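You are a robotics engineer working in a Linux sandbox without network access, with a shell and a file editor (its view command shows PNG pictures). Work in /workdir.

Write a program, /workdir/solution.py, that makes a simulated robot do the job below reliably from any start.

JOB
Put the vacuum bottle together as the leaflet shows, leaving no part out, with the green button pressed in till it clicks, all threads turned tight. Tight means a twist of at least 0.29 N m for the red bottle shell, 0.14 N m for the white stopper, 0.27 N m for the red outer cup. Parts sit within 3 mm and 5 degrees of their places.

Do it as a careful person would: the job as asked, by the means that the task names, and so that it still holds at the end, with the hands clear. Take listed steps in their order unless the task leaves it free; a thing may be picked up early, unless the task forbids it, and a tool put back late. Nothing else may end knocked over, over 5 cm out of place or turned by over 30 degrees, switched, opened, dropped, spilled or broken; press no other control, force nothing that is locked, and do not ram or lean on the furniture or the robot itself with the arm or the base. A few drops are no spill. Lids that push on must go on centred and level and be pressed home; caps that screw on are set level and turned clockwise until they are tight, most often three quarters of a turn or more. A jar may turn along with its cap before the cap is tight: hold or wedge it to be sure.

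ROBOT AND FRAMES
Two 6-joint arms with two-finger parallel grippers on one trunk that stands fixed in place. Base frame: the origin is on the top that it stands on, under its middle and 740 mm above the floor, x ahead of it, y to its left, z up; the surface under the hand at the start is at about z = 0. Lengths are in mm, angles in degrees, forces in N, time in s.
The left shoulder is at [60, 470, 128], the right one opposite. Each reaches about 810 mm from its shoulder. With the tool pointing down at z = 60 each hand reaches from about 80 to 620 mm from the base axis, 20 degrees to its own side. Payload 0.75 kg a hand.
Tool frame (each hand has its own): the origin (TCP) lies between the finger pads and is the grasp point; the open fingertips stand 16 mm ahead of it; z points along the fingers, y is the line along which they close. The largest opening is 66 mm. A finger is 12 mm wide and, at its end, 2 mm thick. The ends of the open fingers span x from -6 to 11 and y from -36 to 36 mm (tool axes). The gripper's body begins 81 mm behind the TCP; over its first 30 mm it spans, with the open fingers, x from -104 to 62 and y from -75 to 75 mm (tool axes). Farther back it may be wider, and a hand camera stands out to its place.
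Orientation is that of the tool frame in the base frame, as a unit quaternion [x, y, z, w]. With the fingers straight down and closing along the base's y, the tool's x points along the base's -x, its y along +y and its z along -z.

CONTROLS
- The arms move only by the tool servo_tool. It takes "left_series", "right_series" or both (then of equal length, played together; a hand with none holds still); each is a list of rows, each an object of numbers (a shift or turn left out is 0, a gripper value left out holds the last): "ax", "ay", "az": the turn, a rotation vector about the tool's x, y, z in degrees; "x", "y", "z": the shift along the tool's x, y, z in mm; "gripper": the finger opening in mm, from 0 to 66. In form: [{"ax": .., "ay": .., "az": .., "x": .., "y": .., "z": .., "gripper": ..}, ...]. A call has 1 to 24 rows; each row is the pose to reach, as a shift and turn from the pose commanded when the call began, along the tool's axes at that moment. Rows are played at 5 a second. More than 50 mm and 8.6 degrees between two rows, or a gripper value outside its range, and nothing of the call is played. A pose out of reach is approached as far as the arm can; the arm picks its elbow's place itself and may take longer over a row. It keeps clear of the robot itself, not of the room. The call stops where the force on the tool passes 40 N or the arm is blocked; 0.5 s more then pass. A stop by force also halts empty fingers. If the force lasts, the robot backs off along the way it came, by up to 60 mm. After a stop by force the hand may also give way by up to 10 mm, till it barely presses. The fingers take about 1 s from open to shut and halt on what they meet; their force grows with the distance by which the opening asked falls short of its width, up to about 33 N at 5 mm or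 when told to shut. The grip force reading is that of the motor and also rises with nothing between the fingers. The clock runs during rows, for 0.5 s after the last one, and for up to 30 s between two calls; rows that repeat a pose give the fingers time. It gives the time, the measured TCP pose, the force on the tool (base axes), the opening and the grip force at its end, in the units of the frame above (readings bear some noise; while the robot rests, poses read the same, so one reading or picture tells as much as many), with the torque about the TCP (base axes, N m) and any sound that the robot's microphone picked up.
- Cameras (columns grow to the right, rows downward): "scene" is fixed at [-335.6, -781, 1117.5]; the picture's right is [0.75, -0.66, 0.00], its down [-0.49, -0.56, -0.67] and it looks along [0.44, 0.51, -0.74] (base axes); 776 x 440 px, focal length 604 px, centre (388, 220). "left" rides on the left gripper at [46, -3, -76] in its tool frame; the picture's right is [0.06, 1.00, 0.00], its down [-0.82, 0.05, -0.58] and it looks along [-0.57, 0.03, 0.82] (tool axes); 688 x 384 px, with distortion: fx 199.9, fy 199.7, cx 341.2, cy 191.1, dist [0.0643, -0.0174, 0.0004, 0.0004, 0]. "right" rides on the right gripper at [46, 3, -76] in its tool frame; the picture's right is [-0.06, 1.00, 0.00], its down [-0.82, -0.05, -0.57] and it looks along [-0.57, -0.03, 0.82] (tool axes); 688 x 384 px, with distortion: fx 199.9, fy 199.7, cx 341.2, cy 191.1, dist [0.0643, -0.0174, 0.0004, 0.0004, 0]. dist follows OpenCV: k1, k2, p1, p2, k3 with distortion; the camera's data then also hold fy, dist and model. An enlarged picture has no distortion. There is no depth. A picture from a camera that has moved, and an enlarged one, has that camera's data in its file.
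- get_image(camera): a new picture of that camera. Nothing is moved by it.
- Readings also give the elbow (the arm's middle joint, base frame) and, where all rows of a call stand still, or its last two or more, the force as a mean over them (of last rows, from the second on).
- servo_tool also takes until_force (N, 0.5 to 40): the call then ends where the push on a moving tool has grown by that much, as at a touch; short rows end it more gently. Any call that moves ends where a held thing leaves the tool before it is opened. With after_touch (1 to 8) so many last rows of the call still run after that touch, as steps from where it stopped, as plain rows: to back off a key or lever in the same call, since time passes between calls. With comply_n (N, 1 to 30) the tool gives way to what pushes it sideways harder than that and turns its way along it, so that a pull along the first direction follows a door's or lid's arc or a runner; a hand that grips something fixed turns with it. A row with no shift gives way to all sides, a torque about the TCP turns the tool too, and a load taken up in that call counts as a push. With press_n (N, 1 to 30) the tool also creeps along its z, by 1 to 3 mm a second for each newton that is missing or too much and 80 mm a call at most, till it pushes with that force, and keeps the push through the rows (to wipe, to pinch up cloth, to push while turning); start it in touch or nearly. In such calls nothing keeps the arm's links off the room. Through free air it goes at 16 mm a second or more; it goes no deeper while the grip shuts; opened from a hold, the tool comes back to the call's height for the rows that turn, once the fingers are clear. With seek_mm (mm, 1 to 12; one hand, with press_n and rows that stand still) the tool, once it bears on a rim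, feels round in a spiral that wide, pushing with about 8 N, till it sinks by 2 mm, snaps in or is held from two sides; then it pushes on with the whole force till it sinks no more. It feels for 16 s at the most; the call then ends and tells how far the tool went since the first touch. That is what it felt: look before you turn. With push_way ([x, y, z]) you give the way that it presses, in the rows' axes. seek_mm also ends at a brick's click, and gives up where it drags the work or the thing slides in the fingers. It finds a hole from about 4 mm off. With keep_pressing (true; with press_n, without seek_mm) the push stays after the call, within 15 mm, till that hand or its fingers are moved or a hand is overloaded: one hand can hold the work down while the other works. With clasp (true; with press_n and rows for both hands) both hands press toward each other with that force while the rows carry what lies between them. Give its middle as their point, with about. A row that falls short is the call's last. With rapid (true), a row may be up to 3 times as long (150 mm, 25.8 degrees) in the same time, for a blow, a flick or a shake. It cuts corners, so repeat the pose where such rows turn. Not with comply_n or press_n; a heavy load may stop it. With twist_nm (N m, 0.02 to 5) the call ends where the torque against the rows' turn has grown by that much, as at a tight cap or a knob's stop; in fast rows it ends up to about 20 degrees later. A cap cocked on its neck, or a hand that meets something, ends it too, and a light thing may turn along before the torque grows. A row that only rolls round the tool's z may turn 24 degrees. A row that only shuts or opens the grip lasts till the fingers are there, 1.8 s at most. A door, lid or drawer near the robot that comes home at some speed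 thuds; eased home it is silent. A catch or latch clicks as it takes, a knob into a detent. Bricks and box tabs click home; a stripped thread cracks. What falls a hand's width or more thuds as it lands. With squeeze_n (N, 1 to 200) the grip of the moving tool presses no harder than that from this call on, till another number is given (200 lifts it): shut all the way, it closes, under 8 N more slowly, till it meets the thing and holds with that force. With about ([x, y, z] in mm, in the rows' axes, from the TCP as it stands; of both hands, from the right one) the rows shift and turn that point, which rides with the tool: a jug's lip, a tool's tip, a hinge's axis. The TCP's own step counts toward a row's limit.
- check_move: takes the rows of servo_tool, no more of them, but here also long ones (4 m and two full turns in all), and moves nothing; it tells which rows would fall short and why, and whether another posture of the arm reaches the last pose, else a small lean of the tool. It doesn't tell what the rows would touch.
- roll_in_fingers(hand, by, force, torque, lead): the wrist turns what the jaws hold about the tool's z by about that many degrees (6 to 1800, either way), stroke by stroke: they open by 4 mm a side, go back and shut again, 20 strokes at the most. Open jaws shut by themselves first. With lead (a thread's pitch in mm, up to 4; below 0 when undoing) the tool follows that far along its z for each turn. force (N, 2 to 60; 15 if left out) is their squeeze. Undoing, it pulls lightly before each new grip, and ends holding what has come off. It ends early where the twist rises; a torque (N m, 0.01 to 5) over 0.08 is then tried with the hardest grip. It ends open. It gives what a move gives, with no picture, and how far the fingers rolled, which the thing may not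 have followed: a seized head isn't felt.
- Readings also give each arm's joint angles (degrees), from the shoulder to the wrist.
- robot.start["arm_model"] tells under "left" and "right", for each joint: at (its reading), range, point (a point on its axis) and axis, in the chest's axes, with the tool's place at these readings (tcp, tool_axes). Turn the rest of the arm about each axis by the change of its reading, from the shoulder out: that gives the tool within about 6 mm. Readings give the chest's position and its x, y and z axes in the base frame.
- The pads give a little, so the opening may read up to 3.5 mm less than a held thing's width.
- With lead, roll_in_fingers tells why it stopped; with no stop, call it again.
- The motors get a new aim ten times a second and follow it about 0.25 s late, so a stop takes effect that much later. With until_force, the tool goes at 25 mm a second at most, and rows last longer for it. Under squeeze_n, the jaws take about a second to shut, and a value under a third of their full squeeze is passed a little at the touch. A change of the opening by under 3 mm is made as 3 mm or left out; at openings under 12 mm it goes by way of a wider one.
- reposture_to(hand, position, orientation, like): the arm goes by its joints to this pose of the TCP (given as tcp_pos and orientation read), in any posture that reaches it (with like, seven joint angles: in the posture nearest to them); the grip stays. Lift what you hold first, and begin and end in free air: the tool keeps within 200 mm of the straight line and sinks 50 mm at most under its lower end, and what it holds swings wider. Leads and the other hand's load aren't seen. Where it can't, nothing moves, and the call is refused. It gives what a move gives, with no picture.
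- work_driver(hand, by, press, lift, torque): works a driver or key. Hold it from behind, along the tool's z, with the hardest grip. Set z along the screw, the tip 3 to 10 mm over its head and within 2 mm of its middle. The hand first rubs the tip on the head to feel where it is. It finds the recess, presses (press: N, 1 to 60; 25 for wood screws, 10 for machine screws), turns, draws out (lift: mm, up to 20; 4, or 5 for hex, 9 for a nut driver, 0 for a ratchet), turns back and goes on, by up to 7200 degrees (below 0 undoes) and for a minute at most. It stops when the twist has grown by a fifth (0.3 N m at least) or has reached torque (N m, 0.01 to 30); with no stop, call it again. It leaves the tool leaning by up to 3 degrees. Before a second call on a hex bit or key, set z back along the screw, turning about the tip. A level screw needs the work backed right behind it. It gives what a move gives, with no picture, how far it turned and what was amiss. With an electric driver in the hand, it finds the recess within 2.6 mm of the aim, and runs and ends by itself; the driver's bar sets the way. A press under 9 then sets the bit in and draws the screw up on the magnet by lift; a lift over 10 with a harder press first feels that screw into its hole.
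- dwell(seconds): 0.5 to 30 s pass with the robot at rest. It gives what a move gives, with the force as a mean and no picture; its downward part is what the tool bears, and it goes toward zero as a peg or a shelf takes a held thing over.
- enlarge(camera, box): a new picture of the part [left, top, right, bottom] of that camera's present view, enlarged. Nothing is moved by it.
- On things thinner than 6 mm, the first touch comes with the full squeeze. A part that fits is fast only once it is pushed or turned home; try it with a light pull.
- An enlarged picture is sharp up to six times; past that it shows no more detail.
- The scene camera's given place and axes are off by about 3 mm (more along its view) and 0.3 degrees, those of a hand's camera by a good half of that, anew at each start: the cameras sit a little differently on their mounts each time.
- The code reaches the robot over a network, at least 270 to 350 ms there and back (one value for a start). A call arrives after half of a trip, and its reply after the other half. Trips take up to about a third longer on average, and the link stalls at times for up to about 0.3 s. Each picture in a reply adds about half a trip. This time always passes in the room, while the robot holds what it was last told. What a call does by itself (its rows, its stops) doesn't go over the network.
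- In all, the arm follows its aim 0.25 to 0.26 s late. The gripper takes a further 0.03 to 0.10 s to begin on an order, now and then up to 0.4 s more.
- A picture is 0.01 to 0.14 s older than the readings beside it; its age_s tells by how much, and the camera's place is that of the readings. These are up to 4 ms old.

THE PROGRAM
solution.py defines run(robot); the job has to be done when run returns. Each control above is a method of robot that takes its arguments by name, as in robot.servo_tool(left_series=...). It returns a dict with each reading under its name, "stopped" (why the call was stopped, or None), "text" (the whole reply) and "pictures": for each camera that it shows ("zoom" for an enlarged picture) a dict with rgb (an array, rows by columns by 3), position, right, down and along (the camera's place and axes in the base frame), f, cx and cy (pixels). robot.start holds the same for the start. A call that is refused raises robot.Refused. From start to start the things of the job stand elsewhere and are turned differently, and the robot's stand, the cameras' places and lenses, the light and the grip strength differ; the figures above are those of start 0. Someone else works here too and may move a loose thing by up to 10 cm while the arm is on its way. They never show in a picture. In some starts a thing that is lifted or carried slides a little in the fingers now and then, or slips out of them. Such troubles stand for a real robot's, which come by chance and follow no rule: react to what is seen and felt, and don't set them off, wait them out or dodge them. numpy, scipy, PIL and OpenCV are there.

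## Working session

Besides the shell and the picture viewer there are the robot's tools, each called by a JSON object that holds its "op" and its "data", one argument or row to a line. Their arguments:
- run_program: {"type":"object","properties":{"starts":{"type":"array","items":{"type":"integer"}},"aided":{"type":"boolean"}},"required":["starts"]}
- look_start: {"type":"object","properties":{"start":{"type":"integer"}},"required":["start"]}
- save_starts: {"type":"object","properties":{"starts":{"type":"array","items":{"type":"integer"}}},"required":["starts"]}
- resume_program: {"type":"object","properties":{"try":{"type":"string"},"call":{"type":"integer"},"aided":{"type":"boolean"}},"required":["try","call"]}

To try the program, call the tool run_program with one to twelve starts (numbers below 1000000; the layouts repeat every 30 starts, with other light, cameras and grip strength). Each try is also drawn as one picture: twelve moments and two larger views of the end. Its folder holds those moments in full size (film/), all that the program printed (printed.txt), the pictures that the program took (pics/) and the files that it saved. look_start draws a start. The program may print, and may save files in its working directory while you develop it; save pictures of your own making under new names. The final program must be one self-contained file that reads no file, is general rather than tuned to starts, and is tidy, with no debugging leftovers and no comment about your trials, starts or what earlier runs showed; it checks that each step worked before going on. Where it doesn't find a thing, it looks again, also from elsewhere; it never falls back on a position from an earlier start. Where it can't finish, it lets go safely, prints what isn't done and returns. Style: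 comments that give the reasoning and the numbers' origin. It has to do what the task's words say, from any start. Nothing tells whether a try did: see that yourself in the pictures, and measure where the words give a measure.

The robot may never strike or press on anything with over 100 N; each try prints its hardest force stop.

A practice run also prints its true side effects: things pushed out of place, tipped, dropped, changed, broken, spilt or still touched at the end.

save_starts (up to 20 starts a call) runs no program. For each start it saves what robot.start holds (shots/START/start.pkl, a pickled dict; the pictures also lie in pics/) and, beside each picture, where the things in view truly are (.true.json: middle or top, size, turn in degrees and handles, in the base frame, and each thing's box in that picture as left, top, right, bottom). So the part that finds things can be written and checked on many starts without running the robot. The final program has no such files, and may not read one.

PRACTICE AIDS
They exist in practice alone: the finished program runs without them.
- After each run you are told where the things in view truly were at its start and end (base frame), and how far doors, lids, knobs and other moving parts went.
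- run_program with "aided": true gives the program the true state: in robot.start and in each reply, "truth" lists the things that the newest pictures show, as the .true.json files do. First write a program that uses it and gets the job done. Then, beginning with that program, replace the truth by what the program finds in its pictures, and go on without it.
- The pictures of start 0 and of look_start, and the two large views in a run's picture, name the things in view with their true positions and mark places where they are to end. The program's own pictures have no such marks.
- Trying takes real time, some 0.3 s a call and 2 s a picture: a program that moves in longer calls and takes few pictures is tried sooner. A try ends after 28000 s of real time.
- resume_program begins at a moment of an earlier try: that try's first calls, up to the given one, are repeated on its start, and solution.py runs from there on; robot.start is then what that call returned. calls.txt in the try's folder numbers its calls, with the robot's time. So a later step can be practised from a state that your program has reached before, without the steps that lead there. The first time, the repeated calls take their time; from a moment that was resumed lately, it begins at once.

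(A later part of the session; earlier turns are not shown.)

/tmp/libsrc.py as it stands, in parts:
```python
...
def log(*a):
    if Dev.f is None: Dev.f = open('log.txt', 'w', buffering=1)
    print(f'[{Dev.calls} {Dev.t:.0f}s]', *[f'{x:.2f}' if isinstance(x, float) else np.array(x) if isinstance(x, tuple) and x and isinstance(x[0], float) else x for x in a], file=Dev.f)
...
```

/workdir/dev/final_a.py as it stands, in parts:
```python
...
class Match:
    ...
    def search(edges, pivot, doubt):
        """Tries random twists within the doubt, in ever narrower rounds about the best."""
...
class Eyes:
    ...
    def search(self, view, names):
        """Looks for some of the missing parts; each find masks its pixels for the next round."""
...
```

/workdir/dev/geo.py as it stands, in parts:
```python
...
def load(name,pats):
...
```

{"op": "run_program", "data": {
  "starts": [3000,3001,3002,3003,3004,3005,3006,3007,3008,3009,3010,3011]
}}

```text
start 3000: the program ran to its end; ended at 1431 s after 817 calls; force stops 0; side effects: none; picture: runs/050_start3000/film.png
truly, at the start (base frame, mm): orange cushion middle [301.0, 72.0, 20.0], turned 68.0 degrees; bottle liner middle [442.0, -216.0, 81.0], turned 105.0 degrees; white gasket middle [197.0, -400.0, 14.0], turned -178.0 degrees; grey bumper ring middle [418.0, -330.0, 23.0], turned -90.0 degrees; yellow carrying ring middle [348.0, 329.0, 12.0], turned 74.0 degrees; tea strainer middle [452.0, -37.0, 30.0], turned -147.0 degrees; cream inner cup middle [458.0, 30.0, 30.0], turned -90.0 degrees; red bottle shell middle [427.0, 138.0, 51.0], turned 0.0 degrees; white stopper middle [231.0, 284.0, 23.0], turned 32.0 degrees; green pouring button middle [293.0, -393.0, 15.0], turned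 -80.0 degrees; red outer cup middle [547.0, -416.0, 41.0], turned 175.0 degrees; bottle foot middle [308.0, -40.0, 18.0], turned -90.0 degrees; bottle work board middle [363.0, -40.0, 10.0], turned -90.0 degrees; leaflet middle [658.0, -47.0, 133.0], turned -90.0 degrees
truly, at the end (base frame, mm): orange cushion middle [307.0, -46.0, 28.0], turned 83.0 degrees; bottle liner middle [307.0, -46.0, 98.0], turned 95.0 degrees; grey bumper ring middle [307.0, -46.0, 31.0], turned -25.0 degrees; yellow carrying ring middle [304.0, -61.0, 155.0], turned -103.0 degrees; cream inner cup middle [307.0, -46.0, 198.0], turned -86.0 degrees; red bottle shell middle [307.0, -46.0, 102.0], turned 73.0 degrees; white stopper middle [307.0, -46.0, 192.0], turned 41.0 degrees; red outer cup middle [307.0, -46.0, 191.0], turned -159.0 degrees; yellow teacloth middle [307.0, -604.0, 26.0], its own corners [[310.0, -573.0, 1.0], [400.0, -646.0, 1.0], [336.0, -547.0, 1.0], [192.0, -616.0, 1.0]], 17% lying open
shell: twisted with 0.57 N m
ring: it lies otherwise than was thought
stopper: twisted with 0.32 N m
outer cup: twisted with 0.65 N m
The bottle is put together.

start 3001: the program ran to its end; ended at 1473 s after 833 calls; force stops 0; side effects: none; picture: runs/050_start3001/film.png
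truly, at the start (base frame, mm): orange cushion middle [189.0, -129.0, 20.0], turned -177.0 degrees; bottle liner middle [318.0, -160.0, 81.0], turned -90.0 degrees; white gasket middle [210.0, -365.0, 14.0], turned 17.0 degrees; grey bumper ring middle [421.0, -239.0, 23.0], turned 98.0 degrees; yellow carrying ring middle [501.0, 332.0, 12.0], turned -22.0 degrees; tea strainer middle [508.0, 15.0, 30.0], turned 80.0 degrees; cream inner cup middle [443.0, 119.0, 30.0], turned 165.0 degrees; red bottle shell middle [398.0, 210.0, 94.0], turned -90.0 degrees; white stopper middle [134.0, 305.0, 15.0], turned 93.0 degrees; green pouring button middle [277.0, -378.0, 15.0], turned -26.0 degrees; red outer cup middle [515.0, -450.0, 39.0], turned 11.0 degrees; bottle foot middle [308.0, 10.0, 18.0], turned -90.0 degrees; bottle work board middle [363.0, 10.0, 10.0], turned -90.0 degrees; leaflet middle [656.0, 10.0, 133.0], turned -90.0 degrees
truly, at the end (base frame, mm): orange cushion middle [311.0, 13.0, 28.0], turned 162.0 degrees; bottle liner middle [311.0, 13.0, 98.0], turned -143.0 degrees; grey bumper ring middle [311.0, 14.0, 31.0], turned 96.0 degrees; yellow carrying ring middle [305.0, 0.0, 155.0], turned -112.0 degrees; tea strainer middle [311.0, 14.0, 176.0], turned 28.0 degrees; cream inner cup middle [310.0, 14.0, 198.0], turned -178.0 degrees; red bottle shell middle [311.0, 13.0, 102.0], turned -121.0 degrees; red outer cup middle [311.0, 13.0, 191.0], turned 146.0 degrees; yellow teacloth middle [307.0, -554.0, 26.0], its own corners [[310.0, -523.0, 1.0], [400.0, -596.0, 1.0], [336.0, -497.0, 1.0], [192.0, -566.0, 1.0]], 17% lying open
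liner: the arm was stopped on its way
shell: twisted with 0.52 N m
stopper: twisted with 0.52 N m
outer cup: twisted with 0.58 N m
The bottle is put together.

start 3002: the program ran to its end; ended at 1380 s after 766 calls; force stops 0; side effects: none; picture: runs/050_start3002/film.png
truly, at the start (base frame, mm): orange cushion middle [197.0, -28.0, 20.0], turned 151.0 degrees; bottle liner middle [389.0, -218.0, 81.0], turned 34.0 degrees; white gasket middle [210.0, -384.0, 14.0], turned 144.0 degrees; grey bumper ring middle [418.0, -330.0, 23.0], turned -90.0 degrees; yellow carrying ring middle [498.0, 249.0, 12.0], turned 65.0 degrees; tea strainer middle [431.0, 110.0, 30.0], turned -169.0 degrees; cream inner cup middle [479.0, -49.0, 30.0], turned 119.0 degrees; red bottle shell middle [321.0, 160.0, 51.0], turned -140.0 degrees; white stopper middle [119.0, 291.0, 15.0], turned -171.0 degrees; green pouring button middle [275.0, -404.0, 15.0], turned -95.0 degrees; red outer cup middle [478.0, -425.0, 41.0], turned -90.0 degrees; bottle foot middle [308.0, -40.0, 18.0], turned -90.0 degrees; bottle work board middle [363.0, -40.0, 10.0], turned -90.0 degrees; leaflet middle [656.0, -40.0, 133.0], turned -90.0 degrees
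truly, at the end (base frame, mm): bottle liner middle [310.0, -41.0, 98.0], turned 68.0 degrees; grey bumper ring middle [309.0, -40.0, 31.0], turned -22.0 degrees; yellow carrying ring middle [305.0, -56.0, 155.0], turned -110.0 degrees; tea strainer middle [310.0, -41.0, 176.0], turned 148.0 degrees; red bottle shell middle [309.0, -41.0, 102.0], turned 112.0 degrees; red outer cup middle [309.0, -41.0, 191.0], turned -49.0 degrees; yellow teacloth middle [307.0, -604.0, 26.0], its own corners [[310.0, -573.0, 1.0], [400.0, -646.0, 1.0], [336.0, -547.0, 1.0], [192.0, -616.0, 1.0]], 17% lying open
shell: twisted with 0.53 N m
stopper: twisted with 0.32 N m
outer cup: twisted with 0.68 N m
The bottle is put together.

start 3003: the program ran to its end; ended at 1974 s after 1181 calls; force stops 0; side effects: none; picture: runs/050_start3003/film.png
truly, at the start (base frame, mm): orange cushion middle [208.0, 172.0, 20.0], turned -132.0 degrees; bottle liner middle [435.0, -149.0, 81.0], turned 131.0 degrees; white gasket middle [206.0, -398.0, 14.0], turned 68.0 degrees; grey bumper ring middle [394.0, -334.0, 23.0], turned -60.0 degrees; yellow carrying ring middle [416.0, 383.0, 12.0], turned -77.0 degrees; cream inner cup middle [485.0, -12.0, 30.0], turned -168.0 degrees; red bottle shell middle [401.0, 176.0, 51.0], turned -145.0 degrees; white stopper middle [159.0, 286.0, 18.0], turned -76.0 degrees; green pouring button middle [296.0, -299.0, 15.0], turned 163.0 degrees; red outer cup middle [540.0, -394.0, 41.0], turned -164.0 degrees; bottle foot middle [308.0, 10.0, 18.0], turned -90.0 degrees; bottle work board middle [363.0, 10.0, 10.0], turned -90.0 degrees; leaflet middle [662.0, 49.0, 133.0], turned -91.0 degrees; yellow teacloth middle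 [307.0, -554.0, 26.0], its own corners [[310.0, -523.0, 1.0], [400.0, -596.0, 1.0], [336.0, -497.0, 1.0], [192.0, -566.0, 1.0]], 17% lying open
truly, at the end (base frame, mm): orange cushion middle [308.0, 14.0, 28.0], turned -101.0 degrees; grey bumper ring middle [308.0, 14.0, 31.0], turned -42.0 degrees; yellow carrying ring middle [305.0, -1.0, 155.0], turned -101.0 degrees; red bottle shell middle [308.0, 13.0, 102.0], turned 154.0 degrees; white stopper middle [308.0, 13.0, 192.0], turned 35.0 degrees; green pouring button middle [308.0, 13.0, 208.0], turned -172.0 degrees; red outer cup middle [308.0, 13.0, 192.0], turned -161.0 degrees; yellow teacloth middle [307.0, -554.0, 26.0], its own corners [[310.0, -523.0, 1.0], [400.0, -596.0, 1.0], [336.0, -497.0, 1.0], [192.0, -566.0, 1.0]], 17% lying open
cushion: it lies otherwise than was thought
gasket: the hand was stopped
shell: twisted with 0.50 N m
stopper: twisted with 0.26 N m
outer cup: twisted with 0.48 N m
The bottle is put together.

start 3004: the program ran to its end; ended at 1464 s after 840 calls; force stops 0; side effects: none; picture: runs/050_start3004/film.png
truly, at the start (base frame, mm): orange cushion middle [161.0, 147.0, 17.0], turned 65.0 degrees; bottle liner middle [367.0, 204.0, 81.0], turned 97.0 degrees; white gasket middle [187.0, -222.0, 14.0], turned -84.0 degrees; grey bumper ring middle [511.0, -264.0, 23.0], turned -87.0 degrees; yellow carrying ring middle [443.0, 396.0, 12.0], turned -134.0 degrees; tea strainer middle [459.0, 2.0, 30.0], turned 19.0 degrees; cream inner cup middle [369.0, -47.0, 30.0], turned -178.0 degrees; red bottle shell middle [493.0, 240.0, 51.0], turned 87.0 degrees; white stopper middle [197.0, 342.0, 23.0], turned -115.0 degrees; green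 pouring button middle [298.0, -325.0, 15.0], turned -90.0 degrees; red outer cup middle [533.0, -383.0, 39.0], turned -108.0 degrees; bottle foot middle [308.0, 60.0, 18.0], turned -90.0 degrees; bottle work board middle [363.0, 60.0, 10.0], turned -90.0 degrees; leaflet middle [658.0, 94.0, 133.0], turned -90.0 degrees; yellow teacloth middle [307.0, -504.0, 26.0], its own corners [[310.0, -473.0, 1.0], [400.0, -546.0, 1.0], [336.0, -447.0, 1.0], [192.0, -516.0, 1.0]], 17% lying open
truly, at the end (base frame, mm): bottle liner middle [310.0, 60.0, 98.0], turned 31.0 degrees; grey bumper ring middle [309.0, 60.0, 31.0], turned -40.0 degrees; yellow carrying ring middle [307.0, 46.0, 155.0], turned -100.0 degrees; tea strainer middle [310.0, 60.0, 176.0], turned 8.0 degrees; cream inner cup middle [310.0, 61.0, 198.0], turned 164.0 degrees; red bottle shell middle [309.0, 60.0, 102.0], turned 120.0 degrees; red outer cup middle [309.0, 60.0, 192.0], turned -10.0 degrees; yellow teacloth middle [307.0, -504.0, 26.0], its own corners [[310.0, -473.0, 1.0], [400.0, -546.0, 1.0], [336.0, -447.0, 1.0], [192.0, -516.0, 1.0]], 17% lying open
shell: twisted with 0.52 N m
stopper: twisted with 0.43 N m
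outer cup: twisted with 0.48 N m
The bottle is put together.

start 3005: the program ran to its end; ended at 1309 s after 750 calls; force stops 0; side effects: none; picture: runs/050_start3005/film.png
truly, at the start (base frame, mm): orange cushion middle [169.0, 286.0, 18.0], turned -127.0 degrees; bottle liner middle [318.0, -60.0, 81.0], turned -90.0 degrees; white gasket middle [224.0, -229.0, 14.0], turned -175.0 degrees; grey bumper ring middle [474.0, -126.0, 23.0], turned -102.0 degrees; yellow carrying ring middle [345.0, 517.0, 12.0], turned 156.0 degrees; tea strainer middle [500.0, 135.0, 30.0], turned 147.0 degrees; cream inner cup middle [512.0, 233.0, 30.0], turned 66.0 degrees; red bottle shell middle [454.0, 335.0, 51.0], turned 11.0 degrees; white stopper middle [202.0, 414.0, 23.0], turned -175.0 degrees; green pouring button middle [293.0, -216.0, 15.0], turned -132.0 degrees; red outer cup middle [504.0, -356.0, 38.0], turned -31.0 degrees; yellow teacloth middle [307.0, -454.0, 26.0], its own corners [[311.0, -423.0, 1.0], [401.0, -496.0, 1.0], [336.0, -396.0, 1.0], [192.0, -466.0, 1.0]], 17% lying open; bottle foot middle [308.0, 110.0, 18.0], turned -90.0 degrees; bottle work board middle [363.0, 110.0, 10.0], turned -90.0 degrees; leaflet middle [658.0, 75.0, 133.0], turned -90.0 degrees
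truly, at the end (base frame, mm): orange cushion middle [306.0, 116.0, 28.0], turned -52.0 degrees; bottle liner middle [306.0, 116.0, 98.0], turned -109.0 degrees; grey bumper ring middle [306.0, 116.0, 31.0], turned -67.0 degrees; yellow carrying ring middle [302.0, 101.0, 155.0], turned -107.0 degrees; tea strainer middle [306.0, 116.0, 176.0], turned 116.0 degrees; cream inner cup middle [306.0, 115.0, 198.0], turned 33.0 degrees; red bottle shell middle [306.0, 116.0, 102.0], turned 42.0 degrees; white stopper middle [306.0, 116.0, 192.0], turned 131.0 degrees; green pouring button middle [306.0, 116.0, 208.0], turned 157.0 degrees; red outer cup middle [306.0, 116.0, 191.0], turned 107.0 degrees; yellow teacloth middle [307.0, -454.0, 26.0], its own corners [[311.0, -423.0, 1.0], [401.0, -496.0, 1.0], [336.0, -396.0, 1.0], [192.0, -466.0, 1.0]], 17% lying open; bottle foot middle [306.0, 116.0, 18.0], turned -105.0 degrees; bottle work board middle [363.0, 110.0, 10.0], turned -90.0 degrees
cushion: it is no longer where it was
shell: twisted with 0.53 N m
stopper: twisted with 0.37 N m
outer cup: twisted with 0.68 N m
The bottle is put together.

start 3006: the program ran to its end; ended at 1260 s after 679 calls; force stops 0; side effects: none; picture: runs/050_start3006/film.png
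truly, at the start (base frame, mm): orange cushion middle [213.0, -162.0, 20.0], turned -42.0 degrees; bottle liner middle [389.0, -156.0, 81.0], turned -78.0 degrees; grey bumper ring middle [527.0, -288.0, 23.0], turned 144.0 degrees; yellow carrying ring middle [324.0, 398.0, 12.0], turned 13.0 degrees; tea strainer middle [324.0, 110.0, 30.0], turned -35.0 degrees; cream inner cup middle [461.0, 7.0, 30.0], turned 28.0 degrees; red bottle shell middle [428.0, 228.0, 51.0], turned 141.0 degrees; white stopper middle [227.0, 321.0, 23.0], turned -147.0 degrees; green pouring button middle [291.0, -394.0, 15.0], turned -23.0 degrees; red outer cup middle [320.0, -253.0, 41.0], turned 3.0 degrees; bottle foot middle [308.0, 10.0, 18.0], turned -90.0 degrees; bottle work board middle [363.0, 10.0, 10.0], turned -90.0 degrees; leaflet middle [656.0, 10.0, 133.0], turned -90.0 degrees
truly, at the end (base frame, mm): orange cushion middle [310.0, 15.0, 28.0], turned -61.0 degrees; bottle liner middle [310.0, 16.0, 98.0], turned -64.0 degrees; grey bumper ring middle [310.0, 16.0, 31.0], turned -159.0 degrees; yellow carrying ring middle [310.0, 0.0, 163.0], turned -91.0 degrees; tea strainer middle [324.0, 110.0, 30.0], turned -35.0 degrees; cream inner cup middle [461.0, 7.0, 30.0], turned 28.0 degrees; red bottle shell middle [310.0, 15.0, 102.0], turned 156.0 degrees; white stopper middle [227.0, 321.0, 23.0], turned -147.0 degrees; green pouring button middle [291.0, -394.0, 15.0], turned -23.0 degrees; red outer cup middle [320.0, -253.0, 41.0], turned 3.0 degrees
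shell: twisted with 0.52 N m
bumper: the arm was stopped on its way
ring: the hand cannot reach that far
ring: it does not go down to its seat
ring: it does not go down to its seat
ring: it does not go down to its seat
ring: the arm was stopped on its way
ring: the fingers did not get round it
Not done: ring, strainer, stopper, button, inner cup, outer cup

start 3007: the program ran to its end; ended at 1546 s after 880 calls; force stops 0; side effects: none; picture: runs/050_start3007/film.png
truly, at the start (base frame, mm): orange cushion middle [208.0, 52.0, 20.0], turned 93.0 degrees; bottle liner middle [318.0, -110.0, 81.0], turned -90.0 degrees; white gasket middle [230.0, -268.0, 14.0], turned 5.0 degrees; grey bumper ring middle [464.0, -214.0, 23.0], turned 149.0 degrees; yellow carrying ring middle [433.0, 446.0, 12.0], turned -175.0 degrees; tea strainer middle [489.0, 149.0, 30.0], turned -81.0 degrees; cream inner cup middle [426.0, 43.0, 30.0], turned 99.0 degrees; red bottle shell middle [343.0, 223.0, 51.0], turned -5.0 degrees; white stopper middle [210.0, 342.0, 23.0], turned 178.0 degrees; green pouring button middle [309.0, -335.0, 15.0], turned 61.0 degrees; red outer cup middle [531.0, -359.0, 41.0], turned -68.0 degrees; bottle foot middle [308.0, 60.0, 18.0], turned -90.0 degrees; bottle work board middle [363.0, 60.0, 10.0], turned -90.0 degrees; leaflet middle [656.0, 60.0, 133.0], turned -90.0 degrees; yellow teacloth middle [307.0, -504.0, 26.0], its own corners [[311.0, -473.0, 1.0], [401.0, -546.0, 1.0], [336.0, -446.0, 1.0], [192.0, -516.0, 1.0]], 17% lying open
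truly, at the end (base frame, mm): orange cushion middle [307.0, 65.0, 28.0], turned 50.0 degrees; bottle liner middle [306.0, 65.0, 98.0], turned -141.0 degrees; grey bumper ring middle [307.0, 66.0, 31.0], turned -164.0 degrees; yellow carrying ring middle [303.0, 51.0, 155.0], turned -104.0 degrees; tea strainer middle [306.0, 65.0, 176.0], turned -108.0 degrees; cream inner cup middle [307.0, 66.0, 198.0], turned 166.0 degrees; red bottle shell middle [307.0, 66.0, 102.0], turned -7.0 degrees; white stopper middle [307.0, 66.0, 192.0], turned 136.0 degrees; red outer cup middle [307.0, 66.0, 191.0], turned -19.0 degrees; yellow teacloth middle [307.0, -504.0, 26.0], its own corners [[311.0, -473.0, 1.0], [401.0, -546.0, 1.0], [336.0, -446.0, 1.0], [192.0, -516.0, 1.0]], 17% lying open; bottle foot middle [307.0, 66.0, 18.0], turned -105.0 degrees
shell: twisted with 0.54 N m
ring: it is no longer where it was
stopper: twisted with 0.55 N m
outer cup: twisted with 0.69 N m
The bottle is put together.

start 3008: the program ran to its end; ended at 1491 s after 839 calls; force stops 0; side effects: none; picture: runs/050_start3008/film.png
truly, at the start (base frame, mm): orange cushion middle [196.0, 136.0, 20.0], turned -154.0 degrees; bottle liner middle [330.0, -141.0, 81.0], turned 7.0 degrees; white gasket middle [225.0, -344.0, 14.0], turned 158.0 degrees; grey bumper ring middle [440.0, -268.0, 23.0], turned -177.0 degrees; yellow carrying ring middle [502.0, 276.0, 12.0], turned -110.0 degrees; tea strainer middle [511.0, -49.0, 30.0], turned -69.0 degrees; cream inner cup middle [443.0, -75.0, 30.0], turned 84.0 degrees; red bottle shell middle [365.0, 155.0, 51.0], turned 129.0 degrees; white stopper middle [226.0, 225.0, 23.0], turned -153.0 degrees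; green pouring button middle [303.0, -488.0, 15.0], turned -120.0 degrees; red outer cup middle [558.0, -310.0, 39.0], turned 48.0 degrees; bottle foot middle [308.0, -40.0, 18.0], turned -90.0 degrees; bottle work board middle [363.0, -40.0, 10.0], turned -90.0 degrees; leaflet middle [656.0, -40.0, 133.0], turned -90.0 degrees
truly, at the end (base frame, mm): orange cushion middle [304.0, -40.0, 28.0], turned 79.0 degrees; bottle liner middle [304.0, -40.0, 98.0], turned 21.0 degrees; grey bumper ring middle [303.0, -41.0, 31.0], turned -122.0 degrees; yellow carrying ring middle [289.0, -39.0, 155.0], turned 177.0 degrees; cream inner cup middle [304.0, -40.0, 198.0], turned 9.0 degrees; red bottle shell middle [304.0, -40.0, 102.0], turned 84.0 degrees; white stopper middle [304.0, -40.0, 192.0], turned -149.0 degrees; red outer cup middle [304.0, -40.0, 191.0], turned 69.0 degrees; yellow teacloth middle [307.0, -604.0, 26.0], its own corners [[310.0, -573.0, 1.0], [400.0, -646.0, 1.0], [336.0, -547.0, 1.0], [192.0, -616.0, 1.0]], 17% lying open
shell: twisted with 0.49 N m
strainer: the fingers did not get round it
stopper: twisted with 0.52 N m
outer cup: twisted with 0.61 N m
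The bottle is put together.

start 3009: the program ran to its end; ended at 1738 s after 1095 calls; force stops 0; side effects: none; picture: runs/050_start3009/film.png
truly, at the start (base frame, mm): orange cushion middle [197.0, -102.0, 20.0], turned 30.0 degrees; bottle liner middle [318.0, -210.0, 81.0], turned -90.0 degrees; white gasket middle [229.0, -410.0, 14.0], turned -56.0 degrees; grey bumper ring middle [477.0, -321.0, 23.0], turned -76.0 degrees; yellow carrying ring middle [335.0, 282.0, 12.0], turned 38.0 degrees; tea strainer middle [401.0, -32.0, 30.0], turned -70.0 degrees; cream inner cup middle [487.0, -153.0, 30.0], turned 57.0 degrees; red bottle shell middle [418.0, 125.0, 51.0], turned -99.0 degrees; white stopper middle [220.0, 262.0, 23.0], turned 96.0 degrees; green pouring button middle [294.0, -395.0, 15.0], turned 136.0 degrees; red outer cup middle [380.0, -448.0, 41.0], turned -106.0 degrees; bottle foot middle [308.0, -40.0, 18.0], turned -90.0 degrees; bottle work board middle [363.0, -40.0, 10.0], turned -90.0 degrees; leaflet middle [656.0, -40.0, 133.0], turned -90.0 degrees; yellow teacloth middle [307.0, -604.0, 26.0], its own corners [[311.0, -573.0, 1.0], [401.0, -646.0, 1.0], [336.0, -546.0, 1.0], [192.0, -616.0, 1.0]], 17% lying open
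truly, at the end (base frame, mm): orange cushion middle [307.0, -42.0, 28.0], turned -38.0 degrees; bottle liner middle [307.0, -42.0, 98.0], turned 158.0 degrees; white gasket middle [308.0, -42.0, 155.0], turned -82.0 degrees; grey bumper ring middle [308.0, -42.0, 31.0], turned -46.0 degrees; yellow carrying ring middle [307.0, -57.0, 155.0], turned -91.0 degrees; tea strainer middle [538.0, -89.0, 20.0], turned 94.0 degrees; cream inner cup middle [487.0, -153.0, 30.0], turned 57.0 degrees; red bottle shell middle [308.0, -42.0, 102.0], turned -52.0 degrees; white stopper middle [220.0, 262.0, 23.0], turned 96.0 degrees; green pouring button middle [294.0, -395.0, 15.0], turned 136.0 degrees; red outer cup middle [380.0, -448.0, 41.0], turned -106.0 degrees; yellow teacloth middle [307.0, -604.0, 26.0], its own corners [[311.0, -573.0, 1.0], [401.0, -646.0, 1.0], [336.0, -546.0, 1.0], [192.0, -616.0, 1.0]], 17% lying open
liner: the arm was stopped on its way
liner: the hand cannot reach that far
shell: twisted with 0.52 N m
strainer: it was not found
strainer: it was not found
strainer: it was not found
strainer: it was not found
strainer: it was not found
strainer: it was not found
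strainer: it was not found
strainer: it was not found
strainer: it was not found
strainer: it was not found
Not done: strainer, stopper, button, inner cup, outer cup

start 3010: the program ran to its end; ended at 1478 s after 824 calls; force stops 0; side effects: none; picture: runs/050_start3010/film.png
truly, at the start (base frame, mm): orange cushion middle [187.0, -32.0, 20.0], turned -131.0 degrees; bottle liner middle [475.0, -84.0, 81.0], turned -31.0 degrees; white gasket middle [216.0, -468.0, 14.0], turned 30.0 degrees; grey bumper ring middle [442.0, -309.0, 23.0], turned -166.0 degrees; yellow carrying ring middle [462.0, 285.0, 12.0], turned -125.0 degrees; tea strainer middle [412.0, 9.0, 30.0], turned -66.0 degrees; cream inner cup middle [391.0, 116.0, 30.0], turned 5.0 degrees; red bottle shell middle [476.0, 160.0, 51.0], turned -109.0 degrees; white stopper middle [239.0, 261.0, 23.0], turned 8.0 degrees; green pouring button middle [290.0, -511.0, 9.0], turned -11.0 degrees; red outer cup middle [388.0, -459.0, 41.0], turned 53.0 degrees; bottle foot middle [308.0, -40.0, 18.0], turned -90.0 degrees; bottle work board middle [363.0, -40.0, 10.0], turned -90.0 degrees; leaflet middle [656.0, -40.0, 133.0], turned -90.0 degrees
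truly, at the end (base frame, mm): bottle liner middle [305.0, -42.0, 98.0], turned -32.0 degrees; grey bumper ring middle [304.0, -42.0, 31.0], turned -100.0 degrees; yellow carrying ring middle [300.0, -57.0, 155.0], turned -107.0 degrees; tea strainer middle [304.0, -42.0, 176.0], turned -34.0 degrees; cream inner cup middle [303.0, -43.0, 198.0], turned 3.0 degrees; red bottle shell middle [304.0, -42.0, 102.0], turned -104.0 degrees; white stopper middle [304.0, -42.0, 192.0], turned 18.0 degrees; red outer cup middle [304.0, -42.0, 191.0], turned 94.0 degrees; yellow teacloth middle [307.0, -604.0, 26.0], its own corners [[310.0, -573.0, 1.0], [400.0, -646.0, 1.0], [336.0, -547.0, 1.0], [192.0, -617.0, 1.0]], 17% lying open
shell: twisted with 0.51 N m
stopper: twisted with 0.27 N m
outer cup: twisted with 0.53 N m
The bottle is put together.

start 3011: the program ran to its end; ended at 1453 s after 786 calls; force stops 0; side effects: none; picture: runs/050_start3011/film.png
truly, at the start (base frame, mm): orange cushion middle [251.0, 167.0, 20.0], turned -96.0 degrees; bottle liner middle [390.0, -116.0, 81.0], turned 105.0 degrees; white gasket middle [273.0, -261.0, 14.0], turned -15.0 degrees; grey bumper ring middle [397.0, -251.0, 23.0], turned 73.0 degrees; yellow carrying ring middle [485.0, 388.0, 12.0], turned 33.0 degrees; tea strainer middle [499.0, -113.0, 30.0], turned 104.0 degrees; cream inner cup middle [475.0, 29.0, 30.0], turned 107.0 degrees; red bottle shell middle [434.0, 194.0, 51.0], turned -21.0 degrees; white stopper middle [160.0, 328.0, 19.0], turned 60.0 degrees; green pouring button middle [276.0, -329.0, 15.0], turned -18.0 degrees; red outer cup middle [537.0, -344.0, 41.0], turned 115.0 degrees; bottle foot middle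 [308.0, 60.0, 18.0], turned -90.0 degrees; bottle work board middle [363.0, 60.0, 10.0], turned -90.0 degrees; leaflet middle [664.0, 75.0, 133.0], turned -90.0 degrees
truly, at the end (base frame, mm): orange cushion middle [311.0, 61.0, 28.0], turned -174.0 degrees; bottle liner middle [311.0, 61.0, 98.0], turned 104.0 degrees; white gasket middle [311.0, 61.0, 156.0], turned 15.0 degrees; grey bumper ring middle [310.0, 61.0, 31.0], turned 146.0 degrees; yellow carrying ring middle [300.0, 50.0, 155.0], turned -133.0 degrees; cream inner cup middle [310.0, 60.0, 198.0], turned 78.0 degrees; red bottle shell middle [310.0, 60.0, 102.0], turned 11.0 degrees; white stopper middle [310.0, 60.0, 191.0], turned -72.0 degrees; green pouring button middle [310.0, 60.0, 208.0], turned 46.0 degrees; red outer cup middle [310.0, 60.0, 191.0], turned 127.0 degrees; yellow teacloth middle [307.0, -504.0, 26.0], its own corners [[311.0, -473.0, 1.0], [401.0, -546.0, 1.0], [336.0, -446.0, 1.0], [192.0, -516.0, 1.0]], 17% lying open
shell: twisted with 0.52 N m
stopper: twisted with 0.40 N m
outer cup: twisted with 0.60 N m
The bottle is put together.
```

```bash
cd /workdir; md5sum solution.py; ls runs/050_start3006; ls runs/050_start3006/film; ls runs/050_start3006/pics | wc -l; ls runs/050_start3009/pics | wc -l
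```

```text
99084a9e96b4d8d7c610801e1ddf4244  solution.py
calls.txt
film
film.png
pics
printed.txt
solution.py
00_0s.png
01_45s.png
02_94s.png
03_133s.png
04_211s.png
05_297s.png
06_455s.png
07_627s.png
08_777s.png
09_909s.png
10_1122s.png
11_1260s.png
460
1144
```

View /workdir/runs/050_start3006/film.png

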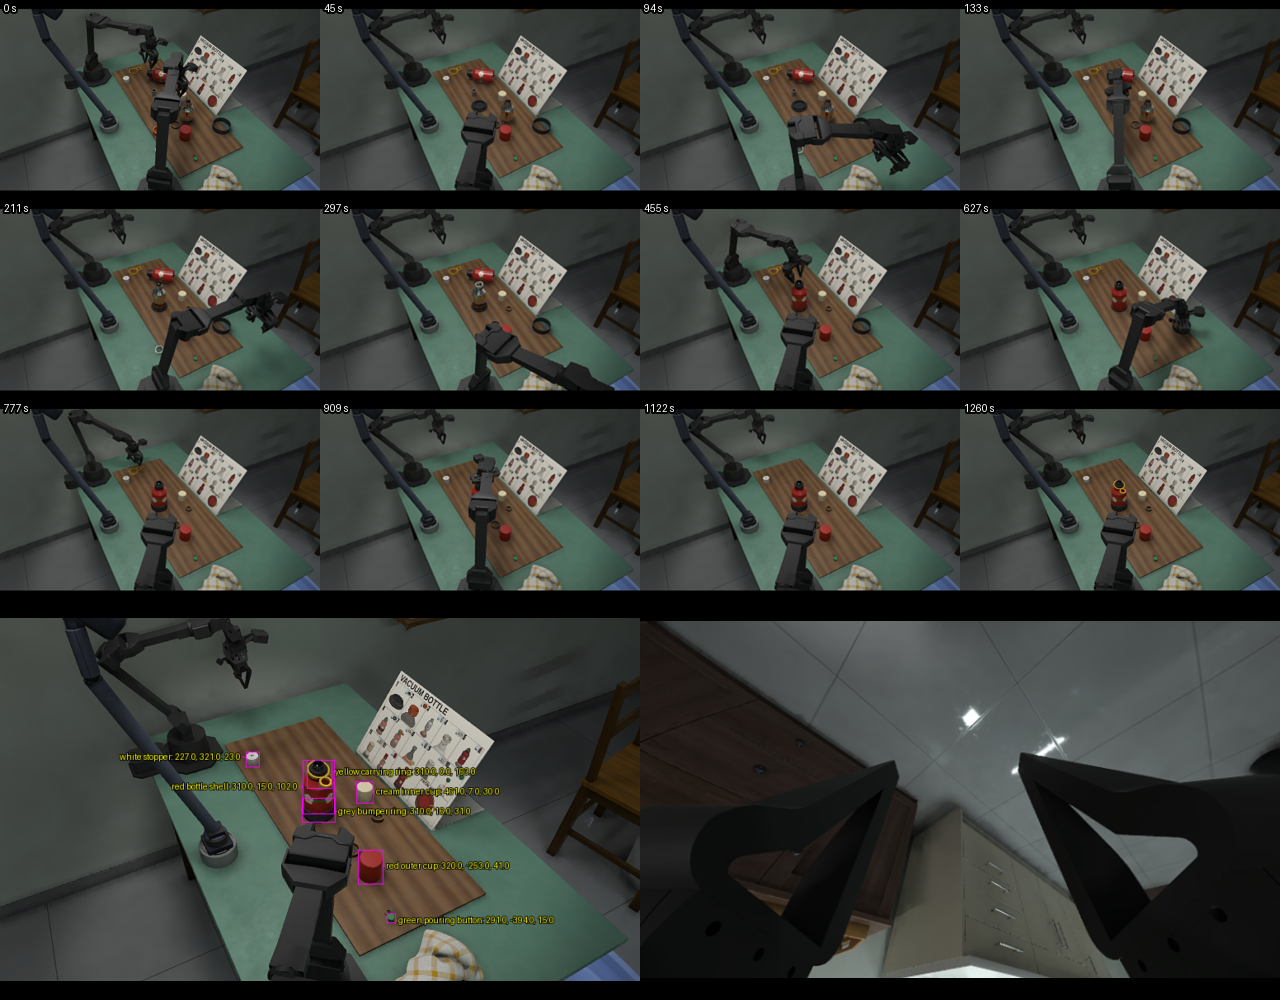

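View /workdir/runs/050_start3009/film.png

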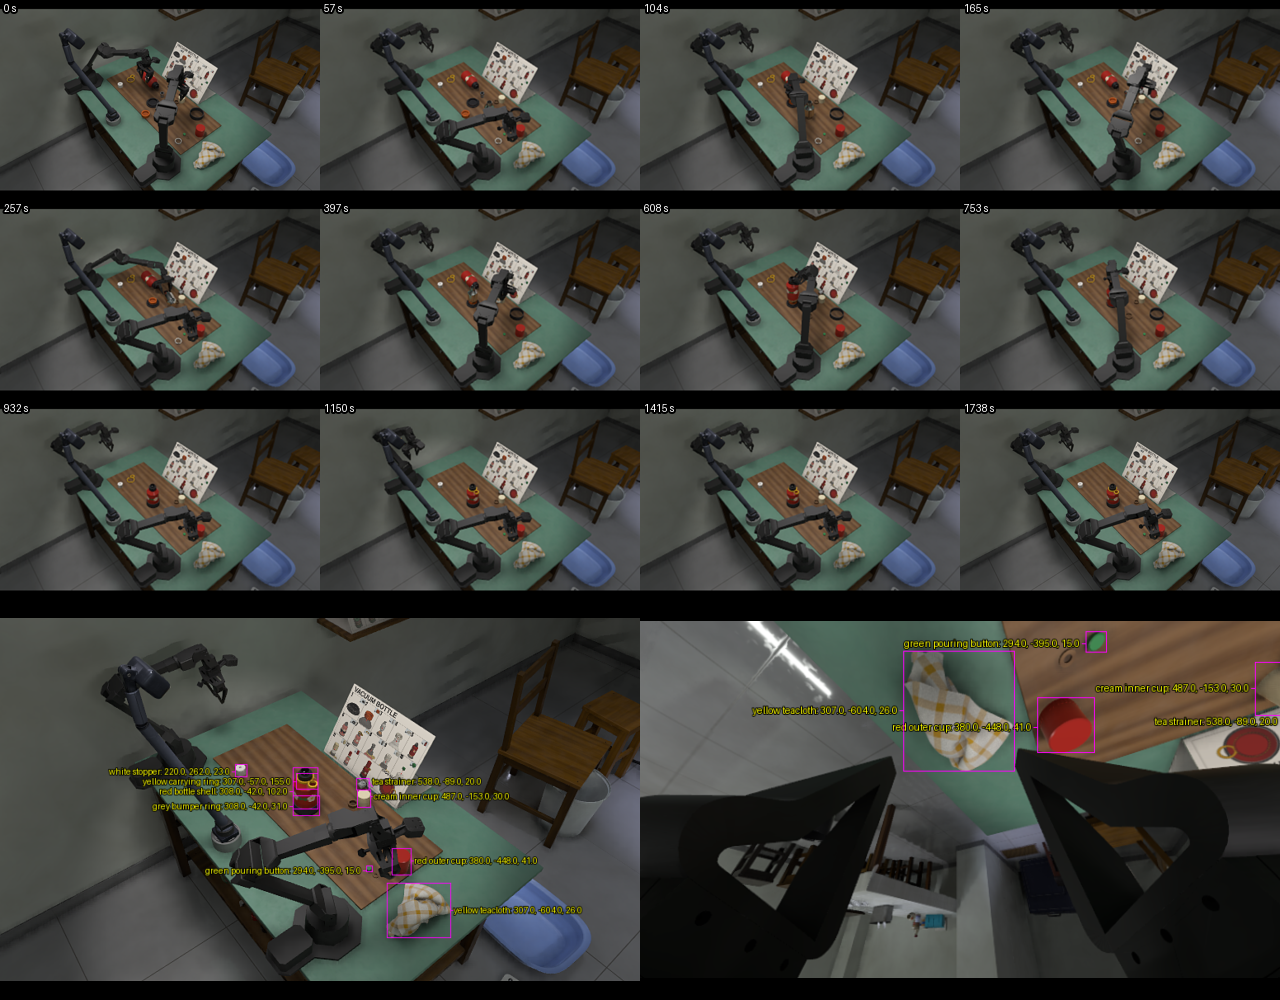

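```bash
cd /workdir; cat dev/mont.py; cat > dev/pics.py <<'EOF'
"""pics.py RUNDIR t0 t1: lists the program's pictures between two robot times (call, time, file, camera, f)"""
import sys,glob,os,json
d=sys.argv[1];t0,t1=map(float,sys.argv[2:4])
calls=[l.split() for l in open(d+'/calls.txt') if 'enlarge' in l]
fs=sorted(glob.glob(d+'/pics/*_zoom.png'),key=lambda f:int(os.path.basename(f).split('_')[0]))
for c,f in zip(calls,fs[len(fs)-len(calls):]):
    if t0<=float(c[1])<=t1:
        j=json.load(open(f[:-3]+'json')); print(c[0],c[1],f,'scene' if j['position'][2]>700 else 'hand',[round(x) for x in j['position']],round(j['f']))
EOF
python3 dev/pics.py runs/050_start3006 740 1260 | cut -c1-110 | sed 's#runs/050_start3006/pics/##'
```

```text
import sys
from PIL import Image
def mont(files,out,cols=2,scale=1.0,rot=0):
    ims=[Image.open(f).convert('RGB').rotate(rot) for f in files]
    w=max(i.width for i in ims);h=max(i.height for i in ims)
    W=Image.new('RGB',(w*cols,h*((len(ims)+cols-1)//cols)))
    for i,m in enumerate(ims): W.paste(m,((i%cols)*w,(i//cols)*h))
    if scale!=1: W=W.resize((int(W.width*scale),int(W.height*scale)),Image.LANCZOS)
    W.save(out)
if __name__=='__main__':
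    mont(sys.argv[4:],sys.argv[1],int(sys.argv[2]),float(sys.argv[3]))
402 756.4 453_zoom.png hand [182, -112, 168] 190
403 757.1 454_zoom.png hand [182, -112, 168] 198
407 771.9 458_zoom.png scene [-168, -918, 1026] 1384
408 772.6 459_zoom.png scene [-168, -918, 1026] 1051
409 773.3 460_zoom.png scene [-168, -918, 1026] 1744
412 777.5 464_zoom.png hand [282, 384, 129] 190
413 778.1 465_zoom.png hand [282, 384, 129] 471
415 780.3 467_zoom.png hand [279, 386, 118] 414
417 782.8 469_zoom.png hand [287, 388, 88] 370
420 788.5 472_zoom.png hand [285, 390, 128] 364
424 798.6 476_zoom.png hand [304, 31, 287] 190
425 799.4 477_zoom.png scene [-168, -918, 1026] 2322
427 801.9 479_zoom.png hand [306, 24, 276] 356
428 802.7 480_zoom.png hand [306, 24, 276] 190
432 814.9 484_zoom.png hand [230, -73, 133] 190
434 817.4 486_zoom.png hand [229, -73, 102] 190
445 834.0 498_zoom.png hand [227, -74, 146] 190
448 843.7 501_zoom.png scene [-168, -918, 1026] 1384
449 844.5 502_zoom.png scene [-168, -918, 1026] 1051
450 845.3 503_zoom.png scene [-168, -918, 1026] 1744
455 859.1 508_zoom.png hand [103, -64, 134] 190
456 859.9 509_zoom.png hand [103, -64, 134] 488
458 862.7 512_zoom.png hand [104, -65, 98] 404
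463 868.6 517_zoom.png hand [108, -67, 88] 403
467 875.8 521_zoom.png hand [108, -67, 126] 403
471 886.6 525_zoom.png hand [301, -98, 282] 190
472 887.5 526_zoom.png scene [-168, -918, 1026] 2405
475 891.2 529_zoom.png hand [299, -101, 267] 330
478 895.9 532_zoom.png scene [-168, -918, 1026] 2557
479 896.7 533_zoom.png hand [301, -100, 253] 336
484 905.2 538_zoom.png hand [301, -101, 237] 583
485 906.5 539_zoom.png hand [301, -101, 237] 190
489 916.3 544_zoom.png hand [159, -181, 146] 190
491 919.0 546_zoom.png hand [160, -182, 117] 190
499 931.4 554_zoom.png hand [170, -178, 154] 190
502 941.0 557_zoom.png scene [-168, -918, 1026] 1384
503 941.7 558_zoom.png scene [-168, -918, 1026] 1051
504 942.5 559_zoom.png scene [-168, -918, 1026] 1744
508 953.2 563_zoom.png hand [116, -208, 133] 190
509 954.0 564_zoom.png hand [116, -208, 133] 520
511 956.7 566_zoom.png hand [119, -207, 101] 404
514 960.2 570_zoom.png hand [124, -205, 88] 403
517 965.9 573_zoom.png hand [123, -204, 126] 403
521 975.2 577_zoom.png hand [302, -99, 285] 190
522 976.0 578_zoom.png scene [-168, -918, 1026] 2354
528 983.4 584_zoom.png hand [300, -98, 268] 341
531 987.8 587_zoom.png scene [-168, -918, 1026] 2582
536 993.7 592_zoom.png hand [299, -98, 256] 348
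541 1001.9 597_zoom.png hand [301, -98, 228] 565
542 1003.2 598_zoom.png hand [301, -98, 228] 190
546 1009.4 603_zoom.png hand [303, -86, 290] 190
547 1010.3 604_zoom.png scene [-168, -918, 1026] 2333
549 1012.7 606_zoom.png hand [301, -87, 275] 362
552 1017.5 609_zoom.png scene [-168, -918, 1026] 2582
554 1019.5 611_zoom.png hand [301, -87, 264] 364
560 1029.4 617_zoom.png hand [300, -89, 236] 513
561 1030.8 618_zoom.png hand [300, -89, 236] 190
565 1040.8 622_zoom.png hand [146, -189, 143] 190
567 1043.4 624_zoom.png hand [148, -190, 113] 190
575 1055.9 632_zoom.png hand [152, -189, 148] 190
578 1065.5 636_zoom.png scene [-168, -918, 1026] 1384
579 1066.4 637_zoom.png scene [-168, -918, 1026] 1051
580 1067.1 638_zoom.png scene [-168, -918, 1026] 1744
584 1078.0 642_zoom.png hand [112, -209, 132] 190
585 1078.8 643_zoom.png hand [112, -209, 132] 528
587 1081.6 645_zoom.png hand [120, -208, 103] 404
591 1086.2 649_zoom.png hand [122, -203, 86] 403
597 1100.7 655_zoom.png hand [126, -201, 128] 403
600 1106.6 658_zoom.png hand [229, -165, 235] 190
606 1122.5 665_zoom.png scene [-168, -918, 1026] 1384
607 1123.4 666_zoom.png scene [-168, -918, 1026] 1051
608 1124.3 667_zoom.png scene [-168, -918, 1026] 1744
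611 1132.3 670_zoom.png hand [251, -357, 400] 190
612 1133.3 671_zoom.png hand [251, -357, 400] 829
615 1138.7 674_zoom.png hand [156, -190, 132] 190
616 1139.5 675_zoom.png hand [156, -190, 132] 538
618 1142.3 677_zoom.png hand [164, -187, 100] 404
623 1148.3 682_zoom.png hand [169, -183, 87] 403
626 1154.1 685_zoom.png hand [169, -181, 127] 403
629 1161.9 688_zoom.png hand [302, -97, 283] 190
630 1162.8 689_zoom.png scene [-168, -918, 1026] 2354
632 1165.2 691_zoom.png hand [300, -96, 268] 338
635 1169.6 694_zoom.png scene [-168, -918, 1026] 2582
636 1170.4 695_zoom.png hand [301, -97, 255] 345
640 1177.2 699_zoom.png hand [301, -98, 228] 566
644 1183.0 704_zoom.png hand [300, -109, 274] 401
648 1195.7 708_zoom.png scene [-168, -918, 1026] 2711
651 1201.7 711_zoom.png hand [222, 158, 287] 190
652 1202.8 712_zoom.png hand [222, 158, 287] 523
653 1204.5 713_zoom.png hand [222, 158, 287] 429
655 1215.0 715_zoom.png scene [-168, -918, 1026] 1384
656 1215.7 716_zoom.png scene [-168, -918, 1026] 1051
657 1216.5 717_zoom.png scene [-168, -918, 1026] 1744
662 1230.3 722_zoom.png hand [372, -116, 255] 190
663 1231.1 723_zoom.png hand [372, -116, 255] 524
665 1233.5 725_zoom.png hand [371, -101, 228] 404
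670 1239.4 730_zoom.png hand [370, -101, 223] 404
```

```bash
cd /workdir/runs/050_start3006/pics && python3 /workdir/dev/mont.py /tmp/m.png 4 0.55 476_zoom.png 479_zoom.png 533_zoom.png 538_zoom.png 592_zoom.png 597_zoom.png 617_zoom.png 699_zoom.png 704_zoom.png 708_zoom.png 712_zoom.png 730_zoom.png; sed -n '479,486p;536,543p;554,562p;636,650p' ../calls.txt | tr '\n' ';'
```

```text
479 896.7 s enlarge;480 899.3 s servo_tool;481 901.1 s servo_tool;482 903.0 s servo_tool;483 904.8 s servo_tool;484 905.2 s enlarge;485 906.5 s enlarge;486 908.8 s servo_tool;536 993.7 s enlarge;537 996.0 s servo_tool;538 997.9 s servo_tool;539 999.9 s servo_tool;540 1001.6 s servo_tool;541 1001.9 s enlarge;542 1003.2 s enlarge;543 1006.2 s servo_tool;554 1019.5 s enlarge;555 1021.9 s servo_tool;556 1023.7 s servo_tool;557 1025.6 s servo_tool;558 1027.2 s servo_tool;559 1029.1 s servo_tool;560 1029.4 s enlarge;561 1030.8 s enlarge;562 1033.5 s servo_tool;636 1170.4 s enlarge;637 1173.0 s servo_tool;638 1174.8 s servo_tool;639 1176.9 s servo_tool;640 1177.2 s enlarge;641 1179.0 s servo_tool;642 1180.8 s servo_tool;643 1182.7 s servo_tool;644 1183.0 s enlarge;645 1187.7 s servo_tool;646 1191.8 s servo_tool;647 1195.4 s servo_tool;648 1195.7 s enlarge;649 1200.3 s servo_tool;650 1201.3 s reposture_to;
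```

View /tmp/m.png

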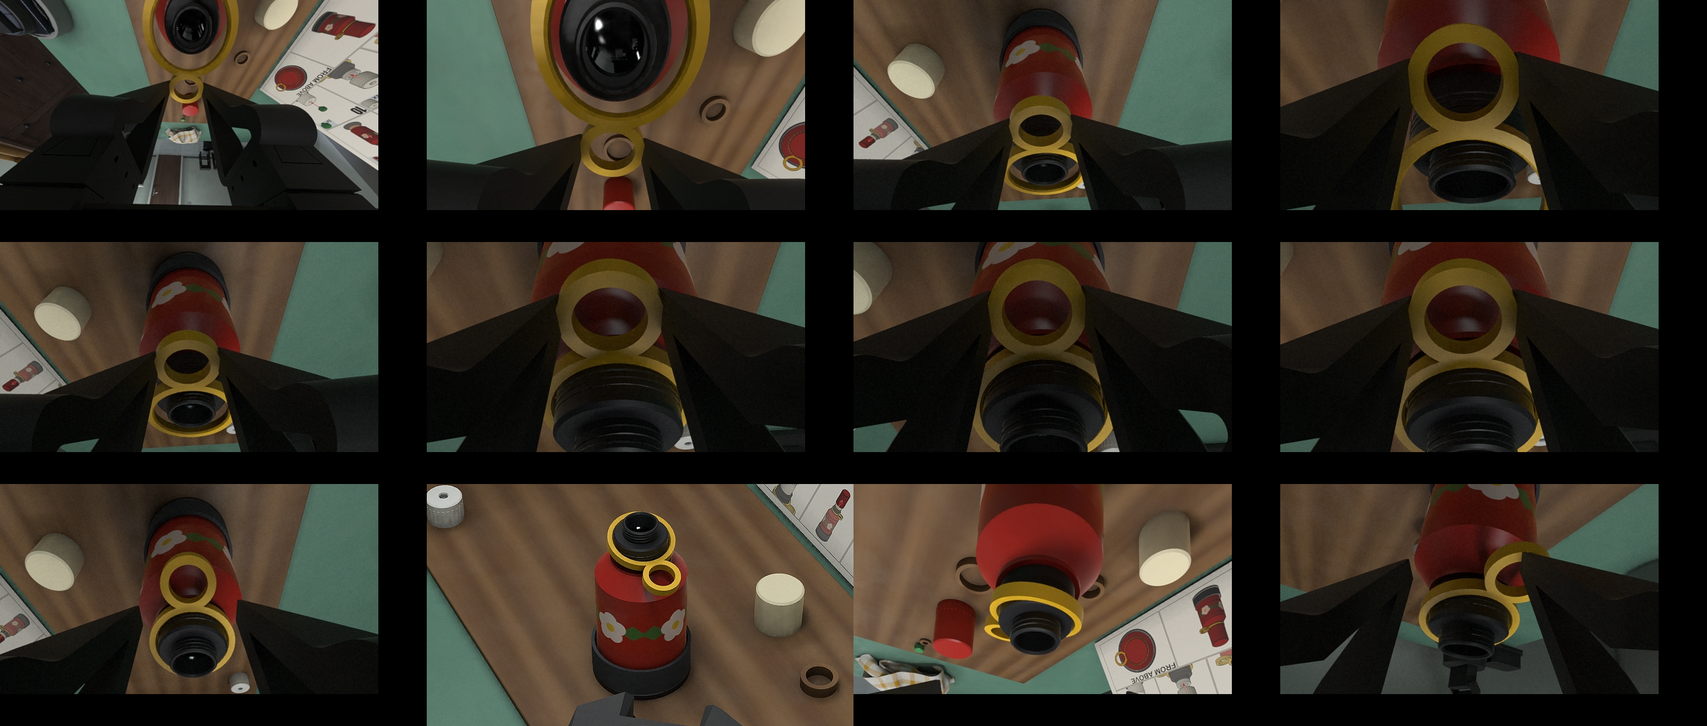

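```bash
cd /workdir && grep -h "PRESS ring\|PRESS cushion" runs/*/log.txt | wc -l; grep -l "PRESS ring" runs/*/log.txt; grep -l "PRESS cushion" runs/*/log.txt; python3 - <<'EOF'
import glob,re,collections,numpy as np
R=collections.defaultdict(list)
for d in sorted(glob.glob('/workdir/runs/04[0-9]_*')):
    try: L=open(d+'/log.txt')
    except: continue
    side=None
    for l in L:
        if m:=re.search(r' \. servo (\w)',l): side=m[1]
        if m:=re.search(r'DOWN\? ring \[(.*)\]',l): R[side].append((*map(float,m[1].split()),d[14:]))
for k,v in R.items():
    a=np.array([x[:3] for x in v]); print(k,len(v),np.percentile(a,[50,90,100],axis=0).round(1).tolist(),[x for x in v if x[2]>5])
EOF
python3 dev/pics.py runs/050_start3008 850 1500 | grep scene | awk '$NF>2000' | sed 's#runs/050_start3008/pics/##' | cut -d' ' -f1-3 | tr '\n' ';'
```

```text
0
l 70 [[0.8, 1.9, 0.6], [1.6, 11.2, 1.1], [2.9, 17.7, 15.8]] [(2.91, -4.34, 15.79, '044_start1004')]
r 3 [[1.2, 1.4, 0.4], [1.3, 1.9, 0.5], [1.3, 2.0, 0.6]] []
489 852.0 541_zoom.png;508 884.3 561_zoom.png;524 911.9 577_zoom.png;604 1073.8 661_zoom.png;624 1105.0 681_zoom.png;636 1125.8 693_zoom.png;659 1166.4 717_zoom.png;683 1206.5 742_zoom.png;689 1215.1 748_zoom.png;709 1250.3 768_zoom.png;729 1282.0 789_zoom.png;735 1290.2 795_zoom.png;758 1328.5 819_zoom.png;839 1491.0 902_zoom.png;
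```

```bash
cd /workdir && grep "DOWN? ring" runs/04*/log.txt | awk -F'[][]' '{split($4,a," "); if (a[2]>4 || a[2]<-2 || a[3]>3) print $1,$2,$4}' | cut -c1-100; cd runs/050_start3008/pics && python3 /workdir/dev/mont.py /tmp/m.png 4 0.5 541_zoom.png 561_zoom.png 577_zoom.png 661_zoom.png 693_zoom.png 742_zoom.png 819_zoom.png 902_zoom.png
```

```text
runs/042_start1058/log.txt: 415 715s 1.18 4.66 0.69
runs/042_start1069/log.txt: 426 728s 0.54 5.65 0.34
runs/044_start1004/log.txt: 449 818s  2.91 -4.34 15.79
runs/045_start2019/log.txt: 475 826s 1.08 8.93 0.8 
runs/045_start2019/log.txt: 524 900s  0.47 11.19  0.91
runs/045_start2019/log.txt: 571 966s  0.87 16.03  0.48
runs/045_start2019/log.txt: 612 1024s  0.97 12.43  0.54
runs/045_start2019/log.txt: 654 1083s  0.75 11.39  1.96
runs/045_start2019/log.txt: 683 1125s  2.04 17.69  0.59
runs/045_start2019/log.txt: 727 1188s  1.14 15.61  1.4 
runs/045_start2019/log.txt: 766 1244s  2.83 12.09  1.53
runs/045_start2019/log.txt: 792 1284s  1.99 13.84  0.65
runs/045_start2019/log.txt: 812 1316s  1.78 10.5   0.81
runs/046_start2019/log.txt: 441 775s 0.88 4.58 0.17
```

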